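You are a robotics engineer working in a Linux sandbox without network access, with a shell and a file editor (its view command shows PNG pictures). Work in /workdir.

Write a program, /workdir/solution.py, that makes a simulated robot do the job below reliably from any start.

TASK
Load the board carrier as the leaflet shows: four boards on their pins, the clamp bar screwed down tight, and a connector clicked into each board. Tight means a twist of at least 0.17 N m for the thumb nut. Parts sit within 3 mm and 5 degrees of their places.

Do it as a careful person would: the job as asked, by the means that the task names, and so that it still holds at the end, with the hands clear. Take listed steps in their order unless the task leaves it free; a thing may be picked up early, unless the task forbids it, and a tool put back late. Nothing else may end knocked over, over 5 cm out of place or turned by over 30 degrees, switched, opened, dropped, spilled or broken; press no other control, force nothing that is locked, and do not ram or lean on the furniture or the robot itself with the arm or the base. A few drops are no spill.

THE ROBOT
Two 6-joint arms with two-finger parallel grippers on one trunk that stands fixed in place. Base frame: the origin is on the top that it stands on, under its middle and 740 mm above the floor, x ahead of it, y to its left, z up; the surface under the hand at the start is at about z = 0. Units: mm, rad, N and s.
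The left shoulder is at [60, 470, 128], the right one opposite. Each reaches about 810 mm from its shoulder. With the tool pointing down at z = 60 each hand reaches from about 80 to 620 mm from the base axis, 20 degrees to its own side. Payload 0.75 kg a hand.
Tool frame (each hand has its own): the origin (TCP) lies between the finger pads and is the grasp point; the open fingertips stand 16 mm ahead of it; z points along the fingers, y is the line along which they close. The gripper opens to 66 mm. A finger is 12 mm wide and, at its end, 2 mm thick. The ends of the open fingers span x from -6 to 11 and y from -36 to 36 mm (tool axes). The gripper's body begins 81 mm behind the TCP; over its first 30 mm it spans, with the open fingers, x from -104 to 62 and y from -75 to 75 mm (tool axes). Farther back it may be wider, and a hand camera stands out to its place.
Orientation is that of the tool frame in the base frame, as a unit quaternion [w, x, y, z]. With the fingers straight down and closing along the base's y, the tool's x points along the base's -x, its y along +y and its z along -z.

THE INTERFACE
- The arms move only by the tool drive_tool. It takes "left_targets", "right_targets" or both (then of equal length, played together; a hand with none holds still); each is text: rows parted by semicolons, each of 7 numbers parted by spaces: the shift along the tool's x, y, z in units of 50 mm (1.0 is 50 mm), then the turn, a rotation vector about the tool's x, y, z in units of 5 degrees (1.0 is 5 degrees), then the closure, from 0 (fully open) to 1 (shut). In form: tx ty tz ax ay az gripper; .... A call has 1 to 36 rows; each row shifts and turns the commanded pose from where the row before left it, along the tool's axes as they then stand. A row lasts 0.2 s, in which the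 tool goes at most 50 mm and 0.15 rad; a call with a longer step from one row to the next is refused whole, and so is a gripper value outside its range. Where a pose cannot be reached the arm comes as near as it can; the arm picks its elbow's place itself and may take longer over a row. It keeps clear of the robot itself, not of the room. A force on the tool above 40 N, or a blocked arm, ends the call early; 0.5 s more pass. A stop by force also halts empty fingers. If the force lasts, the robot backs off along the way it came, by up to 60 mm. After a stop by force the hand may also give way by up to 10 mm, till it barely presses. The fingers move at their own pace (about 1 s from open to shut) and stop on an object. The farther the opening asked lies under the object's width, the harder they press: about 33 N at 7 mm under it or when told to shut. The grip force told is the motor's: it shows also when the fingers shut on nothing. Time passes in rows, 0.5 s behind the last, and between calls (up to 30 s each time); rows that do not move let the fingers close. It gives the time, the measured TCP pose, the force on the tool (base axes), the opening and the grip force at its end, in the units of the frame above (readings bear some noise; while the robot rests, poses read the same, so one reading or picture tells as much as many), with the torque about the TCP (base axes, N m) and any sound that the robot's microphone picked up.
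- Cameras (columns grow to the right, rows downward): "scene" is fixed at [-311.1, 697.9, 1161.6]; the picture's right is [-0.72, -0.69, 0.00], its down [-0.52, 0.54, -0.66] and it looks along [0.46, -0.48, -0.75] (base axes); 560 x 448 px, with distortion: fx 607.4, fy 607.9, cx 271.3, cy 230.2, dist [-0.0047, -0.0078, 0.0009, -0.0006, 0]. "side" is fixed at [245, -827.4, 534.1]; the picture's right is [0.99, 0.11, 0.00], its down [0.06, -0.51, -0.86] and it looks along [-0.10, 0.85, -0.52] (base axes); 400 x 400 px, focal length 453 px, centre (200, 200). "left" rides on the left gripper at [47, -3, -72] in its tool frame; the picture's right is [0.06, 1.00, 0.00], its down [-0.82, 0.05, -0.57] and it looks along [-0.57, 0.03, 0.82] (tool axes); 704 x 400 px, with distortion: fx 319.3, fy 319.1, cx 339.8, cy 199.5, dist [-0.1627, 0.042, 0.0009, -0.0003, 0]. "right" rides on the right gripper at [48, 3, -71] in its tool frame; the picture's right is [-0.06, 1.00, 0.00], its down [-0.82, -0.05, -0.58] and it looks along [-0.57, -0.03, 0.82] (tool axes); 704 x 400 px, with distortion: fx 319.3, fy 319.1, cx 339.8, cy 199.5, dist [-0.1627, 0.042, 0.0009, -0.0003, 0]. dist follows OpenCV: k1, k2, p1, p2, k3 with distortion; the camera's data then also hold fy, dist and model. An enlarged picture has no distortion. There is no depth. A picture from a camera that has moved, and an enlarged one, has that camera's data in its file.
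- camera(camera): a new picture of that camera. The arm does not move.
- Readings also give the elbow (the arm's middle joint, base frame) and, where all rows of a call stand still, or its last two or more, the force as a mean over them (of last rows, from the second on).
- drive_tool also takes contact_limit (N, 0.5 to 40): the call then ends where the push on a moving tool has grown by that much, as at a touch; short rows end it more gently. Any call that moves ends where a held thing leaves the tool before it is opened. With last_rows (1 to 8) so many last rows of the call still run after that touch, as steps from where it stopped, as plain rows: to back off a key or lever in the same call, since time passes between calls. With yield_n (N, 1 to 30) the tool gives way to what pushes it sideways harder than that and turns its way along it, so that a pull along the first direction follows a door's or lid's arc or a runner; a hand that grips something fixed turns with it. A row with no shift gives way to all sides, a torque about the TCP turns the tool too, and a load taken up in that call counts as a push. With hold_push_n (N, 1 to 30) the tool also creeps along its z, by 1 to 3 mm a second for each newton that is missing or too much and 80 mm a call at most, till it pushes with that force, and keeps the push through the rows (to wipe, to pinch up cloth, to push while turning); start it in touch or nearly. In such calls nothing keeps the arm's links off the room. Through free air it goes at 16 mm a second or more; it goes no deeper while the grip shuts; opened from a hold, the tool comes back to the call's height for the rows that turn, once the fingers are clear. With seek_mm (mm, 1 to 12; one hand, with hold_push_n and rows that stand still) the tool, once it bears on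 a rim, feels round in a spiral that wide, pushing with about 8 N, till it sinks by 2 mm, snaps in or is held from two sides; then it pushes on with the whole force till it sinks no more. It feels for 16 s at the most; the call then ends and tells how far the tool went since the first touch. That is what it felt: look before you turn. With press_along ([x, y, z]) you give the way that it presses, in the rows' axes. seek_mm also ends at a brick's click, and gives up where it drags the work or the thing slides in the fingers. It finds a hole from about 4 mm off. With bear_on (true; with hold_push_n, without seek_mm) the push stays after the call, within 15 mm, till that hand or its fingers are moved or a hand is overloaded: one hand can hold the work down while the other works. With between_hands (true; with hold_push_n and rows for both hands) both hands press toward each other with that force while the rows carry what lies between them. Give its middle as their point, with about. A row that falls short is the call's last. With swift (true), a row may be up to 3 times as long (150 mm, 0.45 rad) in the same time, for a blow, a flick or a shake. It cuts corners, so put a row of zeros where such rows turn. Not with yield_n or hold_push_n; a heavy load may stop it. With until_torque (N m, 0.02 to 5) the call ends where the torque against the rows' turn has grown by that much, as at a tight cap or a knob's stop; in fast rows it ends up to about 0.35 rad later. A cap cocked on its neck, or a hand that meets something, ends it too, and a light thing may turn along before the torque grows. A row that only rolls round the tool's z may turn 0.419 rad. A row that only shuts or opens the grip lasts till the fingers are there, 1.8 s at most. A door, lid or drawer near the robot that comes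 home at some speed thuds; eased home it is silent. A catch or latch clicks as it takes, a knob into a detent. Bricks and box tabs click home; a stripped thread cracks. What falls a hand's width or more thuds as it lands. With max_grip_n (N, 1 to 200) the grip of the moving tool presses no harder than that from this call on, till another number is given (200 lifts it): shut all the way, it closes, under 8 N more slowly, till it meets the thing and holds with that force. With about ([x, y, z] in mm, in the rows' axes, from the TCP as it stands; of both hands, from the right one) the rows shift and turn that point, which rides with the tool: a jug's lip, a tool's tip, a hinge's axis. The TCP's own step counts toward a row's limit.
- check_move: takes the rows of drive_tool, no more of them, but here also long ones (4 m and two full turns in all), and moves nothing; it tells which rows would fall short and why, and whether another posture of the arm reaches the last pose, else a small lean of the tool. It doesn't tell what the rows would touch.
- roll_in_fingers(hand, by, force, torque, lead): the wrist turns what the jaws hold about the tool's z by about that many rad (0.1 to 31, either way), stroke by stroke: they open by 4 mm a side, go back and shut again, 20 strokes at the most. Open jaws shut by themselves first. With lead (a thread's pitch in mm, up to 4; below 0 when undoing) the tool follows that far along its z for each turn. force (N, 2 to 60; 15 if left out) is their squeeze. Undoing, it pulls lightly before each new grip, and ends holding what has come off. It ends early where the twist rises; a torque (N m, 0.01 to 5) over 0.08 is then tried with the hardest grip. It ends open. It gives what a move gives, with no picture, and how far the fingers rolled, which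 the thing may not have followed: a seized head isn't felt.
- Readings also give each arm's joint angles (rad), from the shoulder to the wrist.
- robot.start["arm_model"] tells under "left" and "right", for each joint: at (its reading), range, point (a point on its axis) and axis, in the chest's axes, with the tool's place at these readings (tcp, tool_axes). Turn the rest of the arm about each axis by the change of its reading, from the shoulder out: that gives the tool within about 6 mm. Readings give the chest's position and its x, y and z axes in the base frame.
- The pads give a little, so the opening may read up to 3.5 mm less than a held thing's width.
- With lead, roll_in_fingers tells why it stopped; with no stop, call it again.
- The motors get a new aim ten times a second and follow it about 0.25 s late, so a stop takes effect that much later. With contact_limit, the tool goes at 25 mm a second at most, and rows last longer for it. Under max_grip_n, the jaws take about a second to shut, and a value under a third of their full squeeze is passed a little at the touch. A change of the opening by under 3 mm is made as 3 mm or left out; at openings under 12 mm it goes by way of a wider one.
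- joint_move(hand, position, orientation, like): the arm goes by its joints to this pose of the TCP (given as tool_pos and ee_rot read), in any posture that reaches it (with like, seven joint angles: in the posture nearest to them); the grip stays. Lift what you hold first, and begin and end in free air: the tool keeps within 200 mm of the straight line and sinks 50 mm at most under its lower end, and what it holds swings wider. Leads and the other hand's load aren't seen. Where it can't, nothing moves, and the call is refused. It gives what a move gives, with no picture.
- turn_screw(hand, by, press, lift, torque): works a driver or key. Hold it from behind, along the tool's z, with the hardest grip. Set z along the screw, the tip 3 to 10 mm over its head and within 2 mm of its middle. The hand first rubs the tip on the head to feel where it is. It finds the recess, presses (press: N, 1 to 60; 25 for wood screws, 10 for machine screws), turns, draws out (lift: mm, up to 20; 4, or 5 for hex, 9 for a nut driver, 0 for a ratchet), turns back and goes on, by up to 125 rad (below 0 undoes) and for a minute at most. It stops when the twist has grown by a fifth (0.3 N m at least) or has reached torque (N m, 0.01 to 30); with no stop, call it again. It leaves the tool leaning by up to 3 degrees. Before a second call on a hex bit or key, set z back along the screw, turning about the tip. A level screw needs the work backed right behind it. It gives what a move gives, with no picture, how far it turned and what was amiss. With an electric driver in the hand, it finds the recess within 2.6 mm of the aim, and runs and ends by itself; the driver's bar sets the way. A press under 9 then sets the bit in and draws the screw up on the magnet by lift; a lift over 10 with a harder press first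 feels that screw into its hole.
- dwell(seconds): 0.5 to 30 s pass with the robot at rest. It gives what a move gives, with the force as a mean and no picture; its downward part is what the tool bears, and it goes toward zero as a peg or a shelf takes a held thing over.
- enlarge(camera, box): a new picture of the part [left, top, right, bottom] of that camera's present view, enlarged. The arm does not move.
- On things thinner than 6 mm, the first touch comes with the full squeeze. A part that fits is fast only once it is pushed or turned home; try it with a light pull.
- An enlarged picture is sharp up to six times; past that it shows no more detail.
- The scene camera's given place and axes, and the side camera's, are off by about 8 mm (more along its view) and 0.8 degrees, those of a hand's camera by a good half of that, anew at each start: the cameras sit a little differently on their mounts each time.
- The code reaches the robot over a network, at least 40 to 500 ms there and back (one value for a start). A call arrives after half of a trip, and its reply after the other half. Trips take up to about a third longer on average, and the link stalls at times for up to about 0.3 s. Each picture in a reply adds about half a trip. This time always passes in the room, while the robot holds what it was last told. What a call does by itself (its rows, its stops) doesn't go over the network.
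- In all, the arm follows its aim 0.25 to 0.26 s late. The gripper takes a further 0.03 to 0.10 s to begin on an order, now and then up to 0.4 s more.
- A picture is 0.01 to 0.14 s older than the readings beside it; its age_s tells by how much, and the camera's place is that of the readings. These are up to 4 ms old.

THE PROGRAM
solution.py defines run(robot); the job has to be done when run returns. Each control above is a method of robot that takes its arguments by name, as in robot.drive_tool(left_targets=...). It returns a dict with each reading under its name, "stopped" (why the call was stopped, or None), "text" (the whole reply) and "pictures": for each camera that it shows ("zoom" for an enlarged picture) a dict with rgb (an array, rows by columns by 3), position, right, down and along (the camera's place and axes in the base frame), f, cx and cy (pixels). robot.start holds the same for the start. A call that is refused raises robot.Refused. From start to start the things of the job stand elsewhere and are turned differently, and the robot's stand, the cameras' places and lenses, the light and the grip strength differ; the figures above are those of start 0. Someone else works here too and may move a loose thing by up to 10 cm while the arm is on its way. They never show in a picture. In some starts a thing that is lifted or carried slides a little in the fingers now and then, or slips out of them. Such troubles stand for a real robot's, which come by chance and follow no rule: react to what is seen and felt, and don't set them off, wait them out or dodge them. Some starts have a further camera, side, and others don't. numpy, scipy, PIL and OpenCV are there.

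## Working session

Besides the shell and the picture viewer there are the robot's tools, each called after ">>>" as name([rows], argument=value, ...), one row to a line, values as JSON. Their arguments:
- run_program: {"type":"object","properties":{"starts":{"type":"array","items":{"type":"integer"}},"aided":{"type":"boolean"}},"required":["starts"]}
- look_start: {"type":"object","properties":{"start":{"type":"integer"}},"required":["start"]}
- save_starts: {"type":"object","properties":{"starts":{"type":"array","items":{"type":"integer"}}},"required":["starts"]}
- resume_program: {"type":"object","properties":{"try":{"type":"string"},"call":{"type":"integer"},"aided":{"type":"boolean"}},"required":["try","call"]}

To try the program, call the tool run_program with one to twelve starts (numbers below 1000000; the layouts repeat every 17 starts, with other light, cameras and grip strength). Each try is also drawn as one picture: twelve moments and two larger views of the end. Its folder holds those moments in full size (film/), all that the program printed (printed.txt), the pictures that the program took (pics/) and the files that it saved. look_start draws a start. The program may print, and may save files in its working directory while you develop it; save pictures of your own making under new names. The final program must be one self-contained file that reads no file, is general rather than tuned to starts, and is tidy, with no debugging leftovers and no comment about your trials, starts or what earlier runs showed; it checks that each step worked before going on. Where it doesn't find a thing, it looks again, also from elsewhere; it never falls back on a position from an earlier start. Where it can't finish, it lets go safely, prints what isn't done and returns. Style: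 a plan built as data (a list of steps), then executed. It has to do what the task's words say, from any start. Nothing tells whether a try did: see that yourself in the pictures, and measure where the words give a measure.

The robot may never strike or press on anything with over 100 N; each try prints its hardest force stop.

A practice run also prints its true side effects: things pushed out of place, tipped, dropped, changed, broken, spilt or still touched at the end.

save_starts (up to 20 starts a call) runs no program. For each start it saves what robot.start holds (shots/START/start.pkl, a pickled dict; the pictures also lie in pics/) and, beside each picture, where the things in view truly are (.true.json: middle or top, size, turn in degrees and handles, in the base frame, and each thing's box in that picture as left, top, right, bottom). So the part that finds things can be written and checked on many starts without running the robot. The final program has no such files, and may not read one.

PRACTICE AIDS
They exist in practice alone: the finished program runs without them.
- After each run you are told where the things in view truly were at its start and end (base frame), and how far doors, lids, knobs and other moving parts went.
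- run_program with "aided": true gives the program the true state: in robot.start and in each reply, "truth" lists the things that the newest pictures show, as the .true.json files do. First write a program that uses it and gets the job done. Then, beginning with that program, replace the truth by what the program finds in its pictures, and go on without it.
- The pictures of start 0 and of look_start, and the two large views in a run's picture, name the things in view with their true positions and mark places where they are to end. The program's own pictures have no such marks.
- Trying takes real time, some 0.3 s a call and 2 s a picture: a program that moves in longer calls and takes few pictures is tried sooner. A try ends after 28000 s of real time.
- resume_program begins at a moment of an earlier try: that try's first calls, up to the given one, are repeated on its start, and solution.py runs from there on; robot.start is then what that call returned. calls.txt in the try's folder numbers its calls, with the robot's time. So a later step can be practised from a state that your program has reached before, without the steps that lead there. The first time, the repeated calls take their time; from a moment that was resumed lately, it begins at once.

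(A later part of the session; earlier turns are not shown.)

View /workdir/v/a.png

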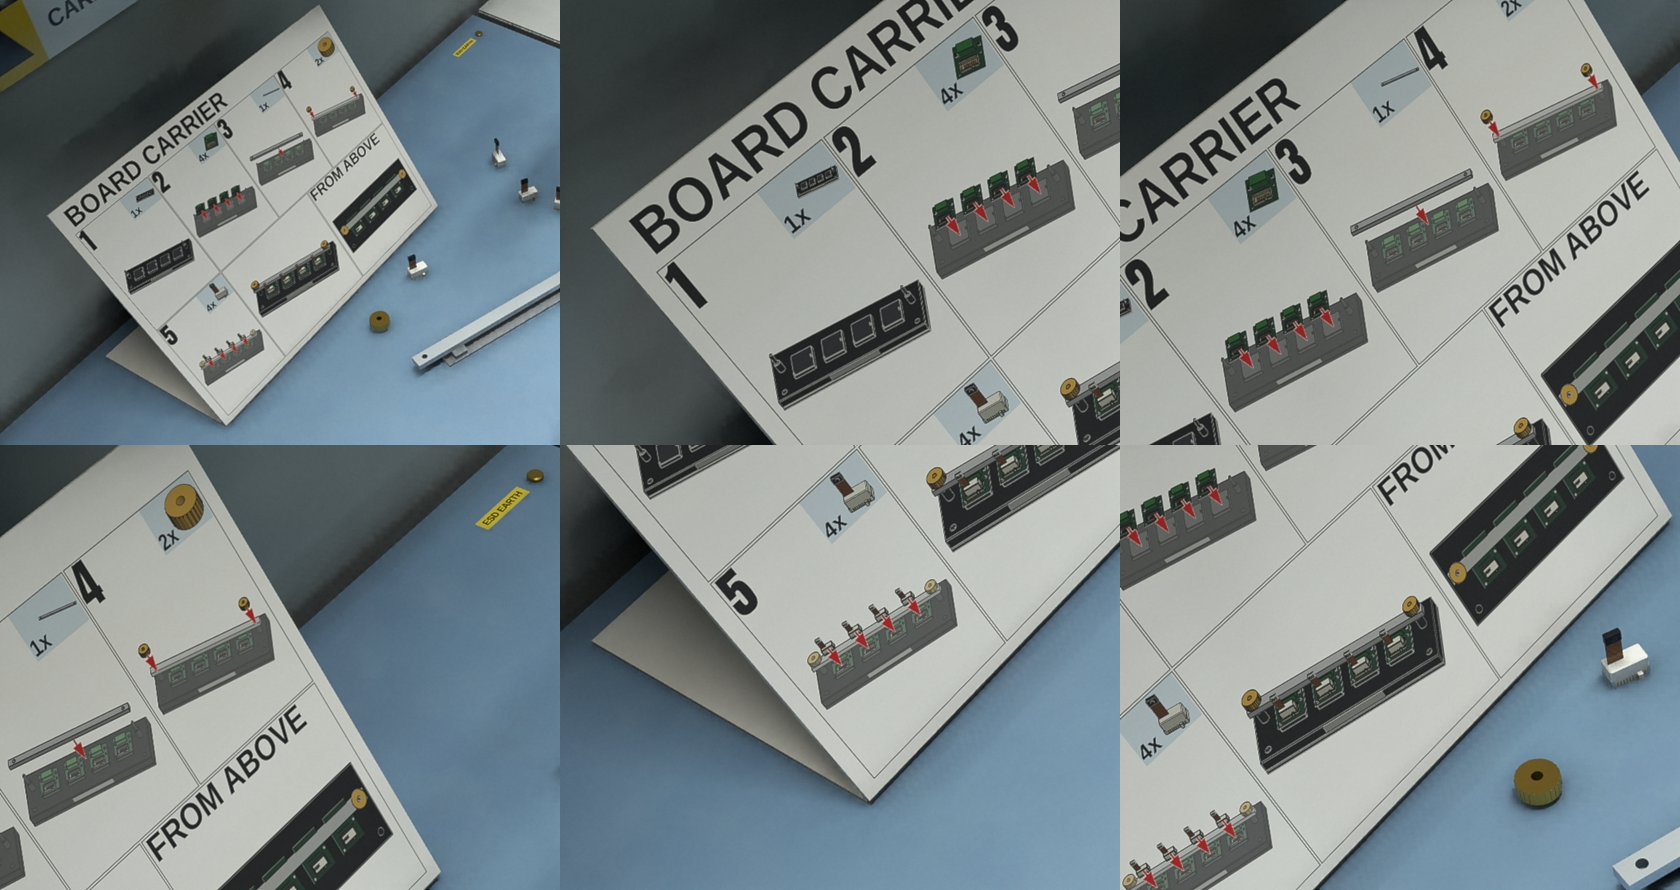

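```bash
cd /workdir; cat > xlib.py <<'E'
import numpy as np, cv2, pickle
from scipy.spatial.transform import Rotation as Rot
np.set_printoptions(precision=2,suppress=True,linewidth=200)
def qR(q): return Rot.from_quat([q[1],q[2],q[3],q[0]]).as_matrix()
def Rq(R):
    q=Rot.from_matrix(R).as_quat(); return [q[3],q[0],q[1],q[2]]
def Rz(a): return Rot.from_euler('z',a,degrees=True).as_matrix()
def Ry(a): return Rot.from_euler('y',a,degrees=True).as_matrix()
DOWN=np.diag([-1.,1,-1])
def down(yaw,pitch=0): return Rz(yaw)@Ry(pitch)@DOWN
class Arm:
    def __init__(s,robot,h):
        s.r=robot; s.h=h; s.g=0.; s.read(robot.start); s.cp=s.p.copy(); s.cR=s.R.copy()
    def read(s,r):
        s.last=r; s.p=np.array(r[s.h+'_tool_pos'],float); s.R=qR(r[s.h+'_ee_rot']); s.F=np.array(r[s.h+'_wrist_force']); s.q=np.array(r[s.h+'_joint angles']); s.open=r[s.h+'_opening']
    def drive(s,rows,**kw):
        txt='; '.join(' '.join('%.5f'%v for v in row) for row in rows)
        r=s.r.drive_tool(**{s.h+'_targets':txt},**kw); s.read(r); return r
    def move(s,p,R=None,g=None,step=35,hold=0,**kw):
        p=np.array(p,float); R=s.cR if R is None else R
        if g is not None: s.g=g
        rv=Rot.from_matrix(s.cR.T@R).as_rotvec()
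        n=max(1,int(np.ceil(max(np.linalg.norm(p-s.cp)/step,np.linalg.norm(rv)/0.14))))
        rows=[]; Rc=s.cR.copy(); d=(p-s.cp)/n
        for i in range(n):
            rows.append(list(Rc.T@d/50)+list(np.degrees(rv/n)/5)+[s.g]); Rc=Rc@Rot.from_rotvec(rv/n).as_matrix()
        rows+=[[0]*6+[s.g]]*hold
        for i in range(0,len(rows),36): r=s.drive(rows[i:i+36],**kw)
        s.cp=p; s.cR=R
        print(s.h,'cmd',p,'err',s.p-p,'rot err',np.degrees(Rot.from_matrix(s.R@R.T).as_rotvec()),'F',s.F,'t',r['t'],r['stopped'],list(r['pictures']))
        return r
E
cat > solution.py <<'E'
import sys; sys.path.insert(0,'/workdir')
from xlib import *
def run(robot):
    L=Arm(robot,'left'); R=Arm(robot,'right')
    r=R.move(R.p); print(r['text']); print(r.keys())
    R.move(R.cp); R.move(R.cp)
    R.move([330,-300,300],down(0))
    R.move([330,-300,300],down(0))
    L.move([330,60,230],down(0,-25))
    r=robot.camera(camera='left')
    robot.enlarge(camera='left',box=[176,0,528,200])
    robot.enlarge(camera='left',box=[176,200,528,400])
    L.move([300,280,120],down(0,20))
    robot.camera(camera='left')
    L.move([262,310,60],down(0,30))
    robot.camera(camera='left')
    robot.enlarge(camera='left',box=[250,100,450,213])
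    L.move([300,280,220],down(0,0))
    R.move([281,-25,160],down(0,30))
    robot.camera(camera='right')
    R.move([281,-100,80],down(0,30))
    robot.camera(camera='right')
    R.move([414,-120,80],down(0,0))
    robot.camera(camera='right')
    R.move([345,-236,70],down(0,0))
    robot.camera(camera='right')
E
```

```text
(no output)
```

>>> run_program(starts=[10], aided=true)

```text
start 10: the program ran to its end; ended at 20 s after 23 calls; force stops 0; side effects: none; picture: runs/003_start10/film.png
truly, at the start (base frame, mm): board carrier middle [281.0, -25.0, 31.0], turned -90.0 degrees; sensor board middle [261.0, 307.0, 17.0], turned -73.0 degrees; sensor board middle [280.0, 235.0, 17.0], turned -78.0 degrees; sensor board middle [342.0, 328.0, 17.0], turned -76.0 degrees; sensor board middle [361.0, 257.0, 17.0], turned -72.0 degrees; clamp bar middle [414.0, -37.0, 17.0], turned -85.0 degrees; sensor connector middle [99.0, -246.0, 19.0], turned -57.0 degrees; sensor connector middle [213.0, -271.0, 19.0], turned -85.0 degrees; sensor connector middle [452.0, -277.0, 19.0], turned 127.0 degrees; sensor connector middle [345.0, -236.0, 19.0], turned -53.0 degrees; thumb nut middle [173.0, -99.0, 7.0], turned -60.0 degrees; thumb nut middle [149.0, -166.0, 7.0], turned 158.0 degrees; bar rest middle [414.0, -37.0, 6.0], turned -85.0 degrees; carrier leaflet middle [571.0, 8.0, 133.0], turned -88.0 degrees; board rest middle [311.0, 282.0, 6.0], turned -75.0 degrees
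truly, at the end (base frame, mm): board carrier middle [281.0, -25.0, 31.0], turned -90.0 degrees; sensor board middle [261.0, 307.0, 17.0], turned -73.0 degrees; sensor board middle [280.0, 235.0, 17.0], turned -78.0 degrees; sensor board middle [342.0, 328.0, 17.0], turned -76.0 degrees; sensor board middle [361.0, 257.0, 17.0], turned -72.0 degrees; clamp bar middle [414.0, -37.0, 17.0], turned -85.0 degrees; sensor connector middle [99.0, -246.0, 19.0], turned -57.0 degrees; sensor connector middle [213.0, -271.0, 19.0], turned -85.0 degrees; sensor connector middle [452.0, -277.0, 19.0], turned 127.0 degrees; sensor connector middle [345.0, -236.0, 19.0], turned -53.0 degrees; thumb nut middle [173.0, -99.0, 7.0], turned -60.0 degrees; thumb nut middle [149.0, -166.0, 7.0], turned 158.0 degrees; board rest middle [311.0, 282.0, 6.0], turned -75.0 degrees; bar rest middle [414.0, -37.0, 6.0], turned -85.0 degrees; red scrap tray middle [315.0, 460.0, 15.0], turned -90.0 degrees; carrier leaflet middle [571.0, 8.0, 133.0], turned -88.0 degrees
]
left_wrist_torque: [0.14, 0.09, -0.02]
left_opening: 66.0
left_finger_force: 0.0
left_joint angles: [0.962, 0.586, 0.0, 0.744, 0.0, 1.829, 0.956]
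left_elbow: [182.9, 293.1, 345.2]
right_tool_pos: [351.2, -225.5, 218.5]
right_ee_rot: [-0.005, 0.001, 1.0, -0.006]
right_wrist_force: [-0.3, -0.6, 0.4]
right_mean force: [-0.29, -0.12, -0.03]
right_wrist_torque: [0.03, 0.03, 0.03]
right_opening: 66.0
right_finger_force: 0.0
right_joint angles: [0.7, 0.08, 0.0, 1.503, -0.002, 1.574, 0.7]
right_elbow: [124.1, -416.1, 422.0]
right joints allow a turn about the tool's z of: [2.269, -3.665]
chest position: [-0.1, -0.0, 127.9]
chest axes: [[1.0, 0.0, 0.0], [0.0, 1.0, 0.0], [0.0, 0.0, 1.0]]
dict_keys(['stopped', 'text', 't', 'left_tool_pos', 'left_ee_rot', 'left_wrist_force', 'left_mean force', 'left_wrist_torque', 'left_opening', 'left_finger_force', 'left_joint angles', 'left_elbow', 'right_tool_pos', 'right_ee_rot', 'right_wrist_force', 'right_mean force', 'right_wrist_torque', 'right_opening', 'right_finger_force', 'right_joint angles', 'right_elbow', "right joints allow a turn about the tool's z of", 'chest position', 'chest axes', 'truth', 'pictures'])
right cmd [ 351.  -225.2  218.5] err [ 0.2 -0.2  0. ] rot err [-0.11  0.    0.  ] F [-1.3  0.  -0.3] t 1.6 None []
right cmd [ 351.  -225.2  218.5] err [ 0.2 -0.2  0. ] rot err [-0.11  0.    0.  ] F [-0.5  0.1  0.4] t 2.4 None []
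right cmd [ 330. -300.  300.] err [ 1.3 -1.4 -6.3] rot err [-0.69  0.92 -0.11] F [ 0.2  0.8 -2.8] t 3.8 None []
right cmd [ 330. -300.  300.] err [ 1.1 -1.5 -6. ] rot err [-0.57  1.03 -0.11] F [ 0.5  0.8 -3.2] t 4.6 None []
left cmd [330.  60. 230.] err [-0.7 -1.5 -5.5] rot err [ 0.72  0.63 -0.07] F [ 4.5 -8.4  2.4] t 6.2 None []
left cmd [300. 280. 120.] err [ 1.4 -0.8  0. ] rot err [-0.68 -0.66  0.12] F [ 2.  -1.3  0.4] t 9.0 None []
left cmd [262. 310.  60.] err [ 1.  -3.1  3.9] rot err [-0.67 -0.82 -0.29] F [0.1 0.3 2.2] t 10.4 None []
left cmd [300. 280. 220.] err [-2.5  1.3 -7.1] rot err [-0.34  1.03  0.23] F [ 0.3  0.8 -3.3] t 12.3 None []
right cmd [281. -25. 160.] err [ 0.5 -0.2  0.2] rot err [-0.19 -0.57  0.17] F [-5.7 -7.8 -1.7] t 14.8 None []
right cmd [ 281. -100.   80.] err [-0.4  0.4 -8. ] rot err [-1.09  0.85 -0.07] F [ 4.8  6.4 -0.7] t 16.4 None []
right cmd [ 414. -120.   80.] err [-3.6  0.1 -8.1] rot err [-1.03  1.26  0.11] F [-1.4 -0.9 -2.1] t 18.0 None []
right cmd [ 345. -236.   70.] err [ 1.5  2.1 -4.5] rot err [-0.46  0.34 -0.11] F [ 3.6  4.1 -0.1] t 19.6 None []
```

```bash
cd /workdir; cat > tile.py <<'E'
import cv2,sys,numpy as np,os
def tile(fs,out,cols=2,scale=1.0):
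    ims=[]
    for f in fs:
        im=cv2.imread(f) if isinstance(f,str) else f
        if scale!=1: im=cv2.resize(im,None,fx=scale,fy=scale,interpolation=cv2.INTER_AREA if scale<1 else cv2.INTER_CUBIC)
        if isinstance(f,str): cv2.putText(im,os.path.basename(f)[:-4],(4,14),0,0.45,(0,255,255),1)
        ims.append(im)
    h=max(i.shape[0] for i in ims); w=max(i.shape[1] for i in ims)
    ims=[cv2.copyMakeBorder(i,0,h-i.shape[0],0,w-i.shape[1],0) for i in ims]
    while len(ims)%cols: ims.append(np.zeros_like(ims[0]))
    cv2.imwrite(out,np.vstack([np.hstack(ims[i:i+cols]) for i in range(0,len(ims),cols)]))
if __name__=='__main__':
    tile(sys.argv[4:],sys.argv[1],int(sys.argv[2]),float(sys.argv[3]))
E
ls runs/003_start10/pics/*.png; python3 tile.py v/a.png 2 1 $(ls runs/003_start10/pics/*.png | grep -v 000_ | head -6);  python3 tile.py v/b.png 2 1 $(ls runs/003_start10/pics/*.png | grep -v 000_ | tail -4)
```

```text
runs/003_start10/pics/000_left.png
runs/003_start10/pics/000_right.png
runs/003_start10/pics/000_scene.png
runs/003_start10/pics/000_side.png
runs/003_start10/pics/008_left.png
runs/003_start10/pics/009_zoom.png
runs/003_start10/pics/010_zoom.png
runs/003_start10/pics/012_left.png
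runs/003_start10/pics/014_left.png
runs/003_start10/pics/015_zoom.png
runs/003_start10/pics/019_right.png
runs/003_start10/pics/021_right.png
runs/003_start10/pics/024_right.png
runs/003_start10/pics/026_right.png
```

View /workdir/v/a.png

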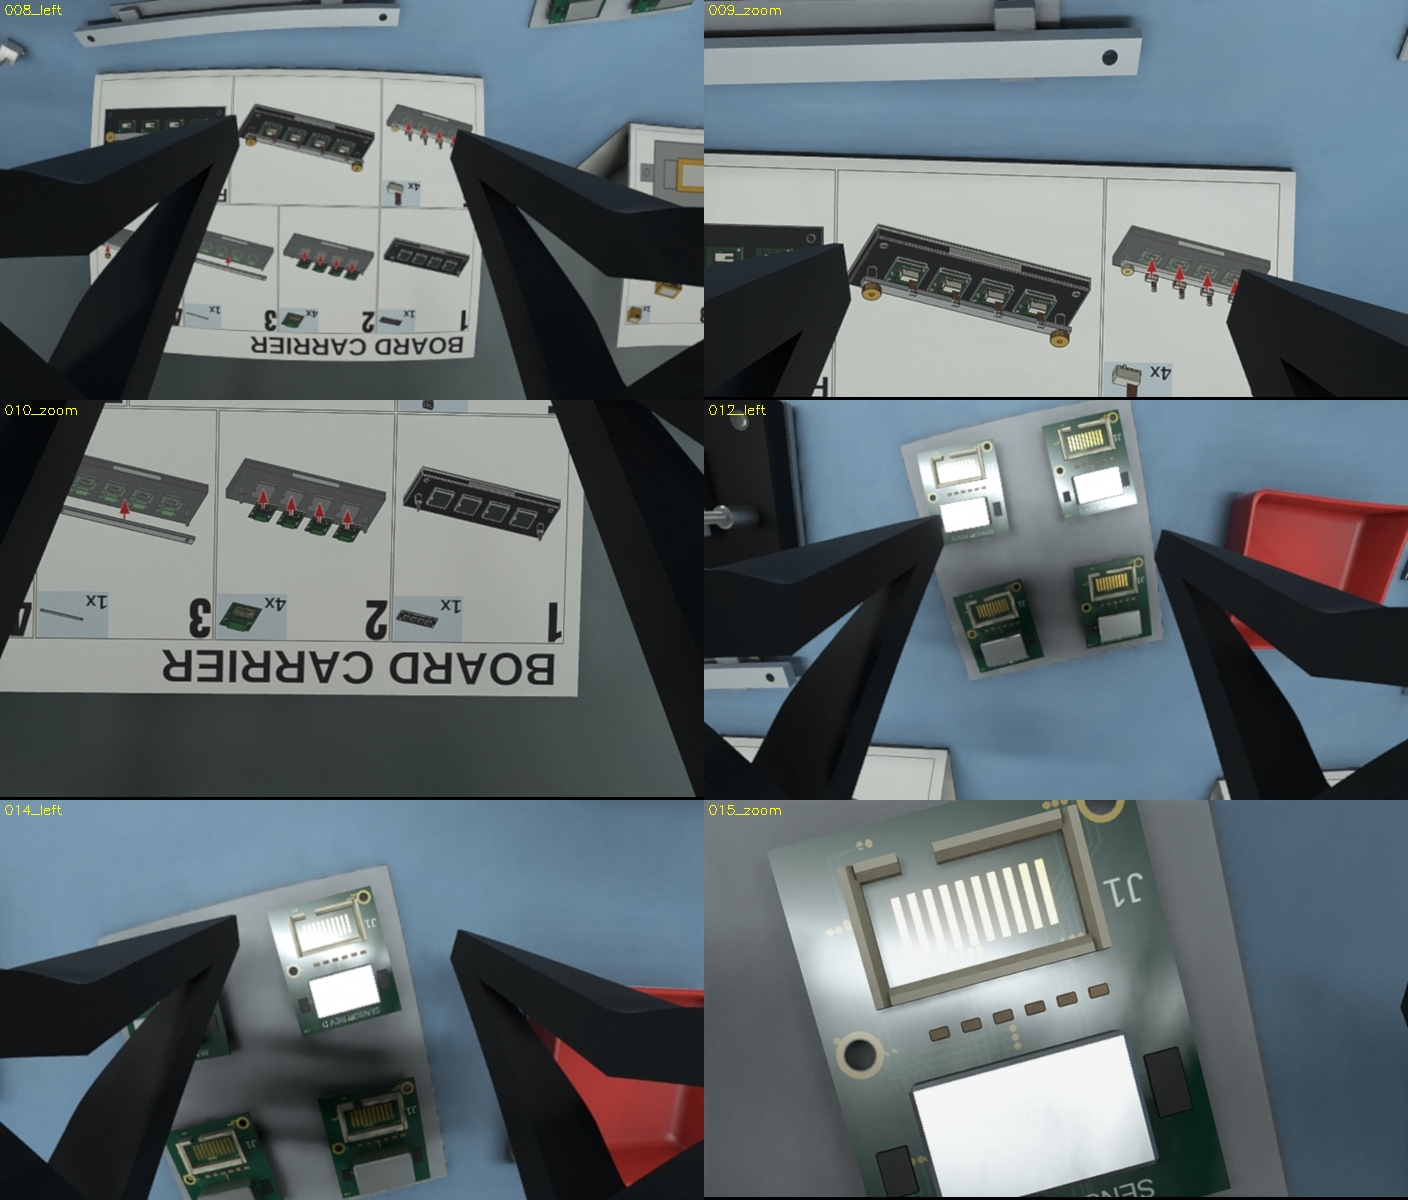

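View /workdir/v/b.png

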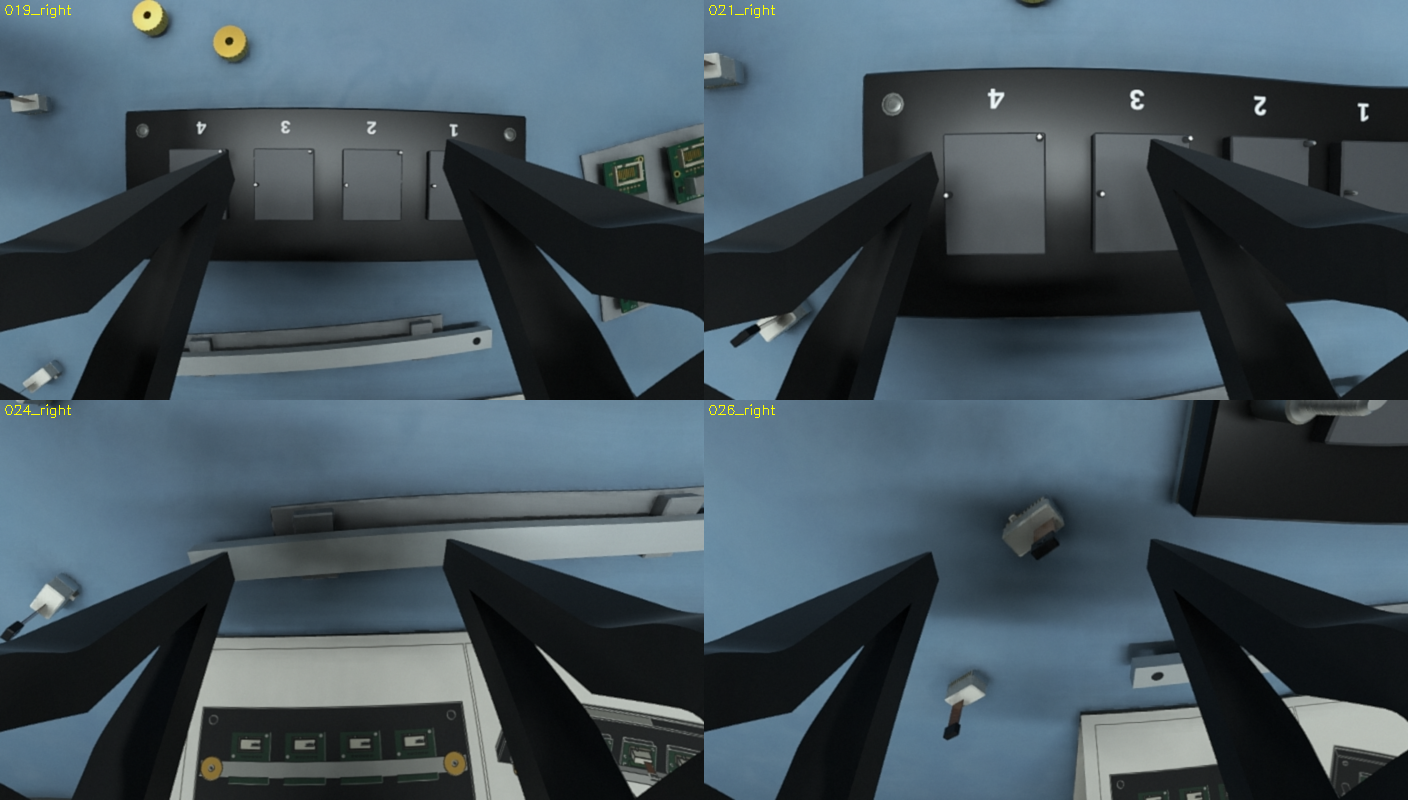

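```bash
cd /workdir; cat >> xlib.py <<'E'
CAM={'left':(np.array([47,-3,-72.]),np.array([-0.57,0.03,0.82])),'right':(np.array([48,3,-71.]),np.array([-0.57,-0.03,0.82]))}
def goto(a,p,R=None,g=None,n=1):
    p=np.array(p,float); R=a.cR if R is None else R
    a.move(p,R,g)
    for i in range(n):
        a.move(a.cp+(p-a.p),(R@a.R.T)@a.cR)
def lookat(a,t,d,yaw,pitch,z=3,lift=True):
    R=down(yaw,pitch); c,al=CAM[a.h]
    p=np.array(t)-R@(c+al*d)
    if lift:
        a.move([a.cp[0],a.cp[1],max(a.cp[2],110)]); a.move([p[0],p[1],max(p[2],110)],R)
    a.move(p+[0,0,5],R)
    r=a.r.camera(camera=a.h)
    w=352/z; h=200/z
    a.r.enlarge(camera=a.h,box=[340-w,200-h,340+w,200+h])
E
cat > solution.py <<'E'
import sys; sys.path.insert(0,'/workdir')
from xlib import *
def run(robot):
    L=Arm(robot,'left'); R=Arm(robot,'right')
    L.move([280,300,200],down(0))
    # connector at 213,-271 yaw -85
    for yaw,pitch in [(5,-30),(95,-30),(95,20),(160,-15)]:
        lookat(R,[213,-271,12],150,yaw,pitch,4)
    R.move([213,-271,150],down(80))
    lookat(R,[173,-99,7],150,60,-30,4)
    lookat(R,[296,-158,45],150,45,-30,3)
    lookat(R,[276,-110,25],170,0,-25,3)
    lookat(R,[276,-110,25],160,0,30,2.5)
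    lookat(R,[405,-150,12],170,80,-30,3)
    R.move([300,-300,200],down(0))
    for yaw,pitch in [(-75,-25),(15,-25),(15,15)]:
        lookat(L,[261,307,15],150,yaw,pitch,3)
E
```

```text
(no output)
```

>>> run_program(starts=[10])

```text
start 10: the program ran to its end; ended at 62 s after 63 calls; force stops 0; side effects: none; picture: runs/004_start10/film.png
truly, at the start (base frame, mm): board carrier middle [281.0, -25.0, 31.0], turned -90.0 degrees; sensor board middle [261.0, 307.0, 17.0], turned -73.0 degrees; sensor board middle [280.0, 235.0, 17.0], turned -78.0 degrees; sensor board middle [342.0, 328.0, 17.0], turned -76.0 degrees; sensor board middle [361.0, 257.0, 17.0], turned -72.0 degrees; clamp bar middle [414.0, -37.0, 17.0], turned -85.0 degrees; sensor connector middle [99.0, -246.0, 19.0], turned -57.0 degrees; sensor connector middle [213.0, -271.0, 19.0], turned -85.0 degrees; sensor connector middle [452.0, -277.0, 19.0], turned 127.0 degrees; sensor connector middle [345.0, -236.0, 19.0], turned -53.0 degrees; thumb nut middle [173.0, -99.0, 7.0], turned -60.0 degrees; thumb nut middle [149.0, -166.0, 7.0], turned 158.0 degrees; bar rest middle [414.0, -37.0, 6.0], turned -85.0 degrees; carrier leaflet middle [571.0, 8.0, 133.0], turned -88.0 degrees; board rest middle [311.0, 282.0, 6.0], turned -75.0 degrees
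truly, at the end (base frame, mm): board carrier middle [281.0, -25.0, 31.0], turned -90.0 degrees; sensor board middle [261.0, 307.0, 17.0], turned -73.0 degrees; sensor board middle [280.0, 235.0, 17.0], turned -78.0 degrees; sensor board middle [342.0, 328.0, 17.0], turned -76.0 degrees; sensor board middle [361.0, 257.0, 17.0], turned -72.0 degrees; clamp bar middle [414.0, -37.0, 17.0], turned -85.0 degrees; sensor connector middle [99.0, -246.0, 19.0], turned -57.0 degrees; sensor connector middle [213.0, -271.0, 19.0], turned -85.0 degrees; sensor connector middle [452.0, -277.0, 19.0], turned 127.0 degrees; sensor connector middle [345.0, -236.0, 19.0], turned -53.0 degrees; thumb nut middle [173.0, -99.0, 7.0], turned -60.0 degrees; thumb nut middle [149.0, -166.0, 7.0], turned 158.0 degrees; board rest middle [311.0, 282.0, 6.0], turned -75.0 degrees; red scrap tray middle [315.0, 460.0, 15.0], turned -90.0 degrees; bar rest middle [414.0, -37.0, 6.0], turned -85.0 degrees; carrier leaflet middle [571.0, 8.0, 133.0], turned -88.0 degrees
 []
right cmd [ 253.59 -198.29  110.  ] err [-2.49 -3.81 -1.  ] rot err [-0.46  0.05  0.2 ] F [-3.3 -3.7 -1.3] t 30.1 None []
right cmd [ 253.59 -198.29   76.28] err [-0.49 -0.31  5.12] rot err [ 0.3  -0.27  0.22] F [ 0.  -0.1  1.3] t 31.0 None []
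right cmd [ 253.59 -198.29  110.  ] err [-2.09 -3.91 -6.1 ] rot err [-0.76  0.2   0.12] F [ 0.1 -0.5 -3.4] t 32.1 None []
right cmd [ 202.77 -107.9   110.  ] err [ 1.43 -4.1   0.1 ] rot err [-0.12 -0.65  0.56] F [ 0.2 -3.8  0.5] t 33.9 None []
right cmd [ 202.77 -107.9    71.33] err [ 1.43 -0.6   5.37] rot err [ 0.22 -0.54  0.05] F [ 0.1 -0.3  1.7] t 34.9 None []
right cmd [ 202.77 -107.9   110.  ] err [ 1.53 -3.8  -7.6 ] rot err [-1.28 -0.43 -0.05] F [-0.5  0.  -2.8] t 36.4 None []
right cmd [ 268.69 -108.2   110.  ] err [ 1.21 -2.4   0.3 ] rot err [-0.2  -0.68 -0.3 ] F [-2.9 -3.8 -0.4] t 38.4 None []
right cmd [ 268.69 -108.2   103.73] err [ 1.51 -1.1   4.17] rot err [-0.03 -0.45 -0.11] F [-0.7 -1.1  1.9] t 39.2 None []
right cmd [ 268.69 -108.2   110.  ] err [ 1.21 -1.   -0.7 ] rot err [-0.11 -0.45  0.03] F [-3.2 -4.5 -1.2] t 40.4 None []
right cmd [ 389.64 -225.02  110.  ] err [ 1.36  0.52 -3.5 ] rot err [-0.26  0.58  0.07] F [ 5.1  2.5 -0.5] t 43.6 None []
right cmd [ 389.64 -225.02   51.79] err [3.06 1.52 6.61] rot err [ 0.34 -0.47  0.05] F [1.  0.6 2.5] t 44.6 None []
right cmd [ 300. -300.  200.] err [-0.3  0.6 -5.6] rot err [-0.11  0.69  0.34] F [ 1.3  0.  -1.9] t 47.7 None []
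left cmd [280. 300. 200.] err [-1.4  0.2  0.8] rot err [-0.34  0.    0.23] F [ 0.7 -0.6  0.4] t 48.5 None []
left cmd [244.94 361.13 110.  ] err [ 0.66 -1.13  1.9 ] rot err [-0.48 -0.57  0.01] F [-0.1 -0.5  3.5] t 51.1 None []
left cmd [244.94 361.13  49.95] err [ 0.66 -2.53  3.25] rot err [-0.7  -0.71 -0.13] F [0.7 0.2 2.2] t 52.1 None []
left cmd [244.94 361.13 110.  ] err [-3.34 -1.63 -5.8 ] rot err [-0.76  0.39 -0.04] F [ 0.  -0.3 -2.6] t 53.5 None []
left cmd [206.87 290.94 110.  ] err [-1.47  1.56 -1.8 ] rot err [-0.46 -0.47  0.07] F [-0.1  2.5 -1.4] t 56.5 None []
left cmd [206.87 290.94  49.95] err [ 0.53 -3.34  4.35] rot err [-0.82 -0.63  0.22] F [ 0.1 -1.1  2.8] t 57.5 None []
left cmd [206.87 290.94 110.  ] err [-1.27  3.06 -2.7 ] rot err [ 0.32 -0.37  0.24] F [-0.2  0.  -2.2] t 58.8 None []
left cmd [238.22 299.34 110.  ] err [-2.62  0.76 -0.7 ] rot err [-0.36 -0.55  0.25] F [-2.5  1.6 -1.4] t 60.4 None []
left cmd [238.22 299.34  79.23] err [ 2.38 -2.44  4.87] rot err [-0.71 -0.73  0.05] F [0.3 0.8 1.8] t 61.2 None []
```

```bash
cd /workdir; python3 tile.py v/a.png 2 1 $(ls runs/004_start10/pics/*zoom.png | head -6);  python3 tile.py v/b.png 2 1 $(ls runs/004_start10/pics/*zoom.png | tail -6)
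```

```text
(no output)
```

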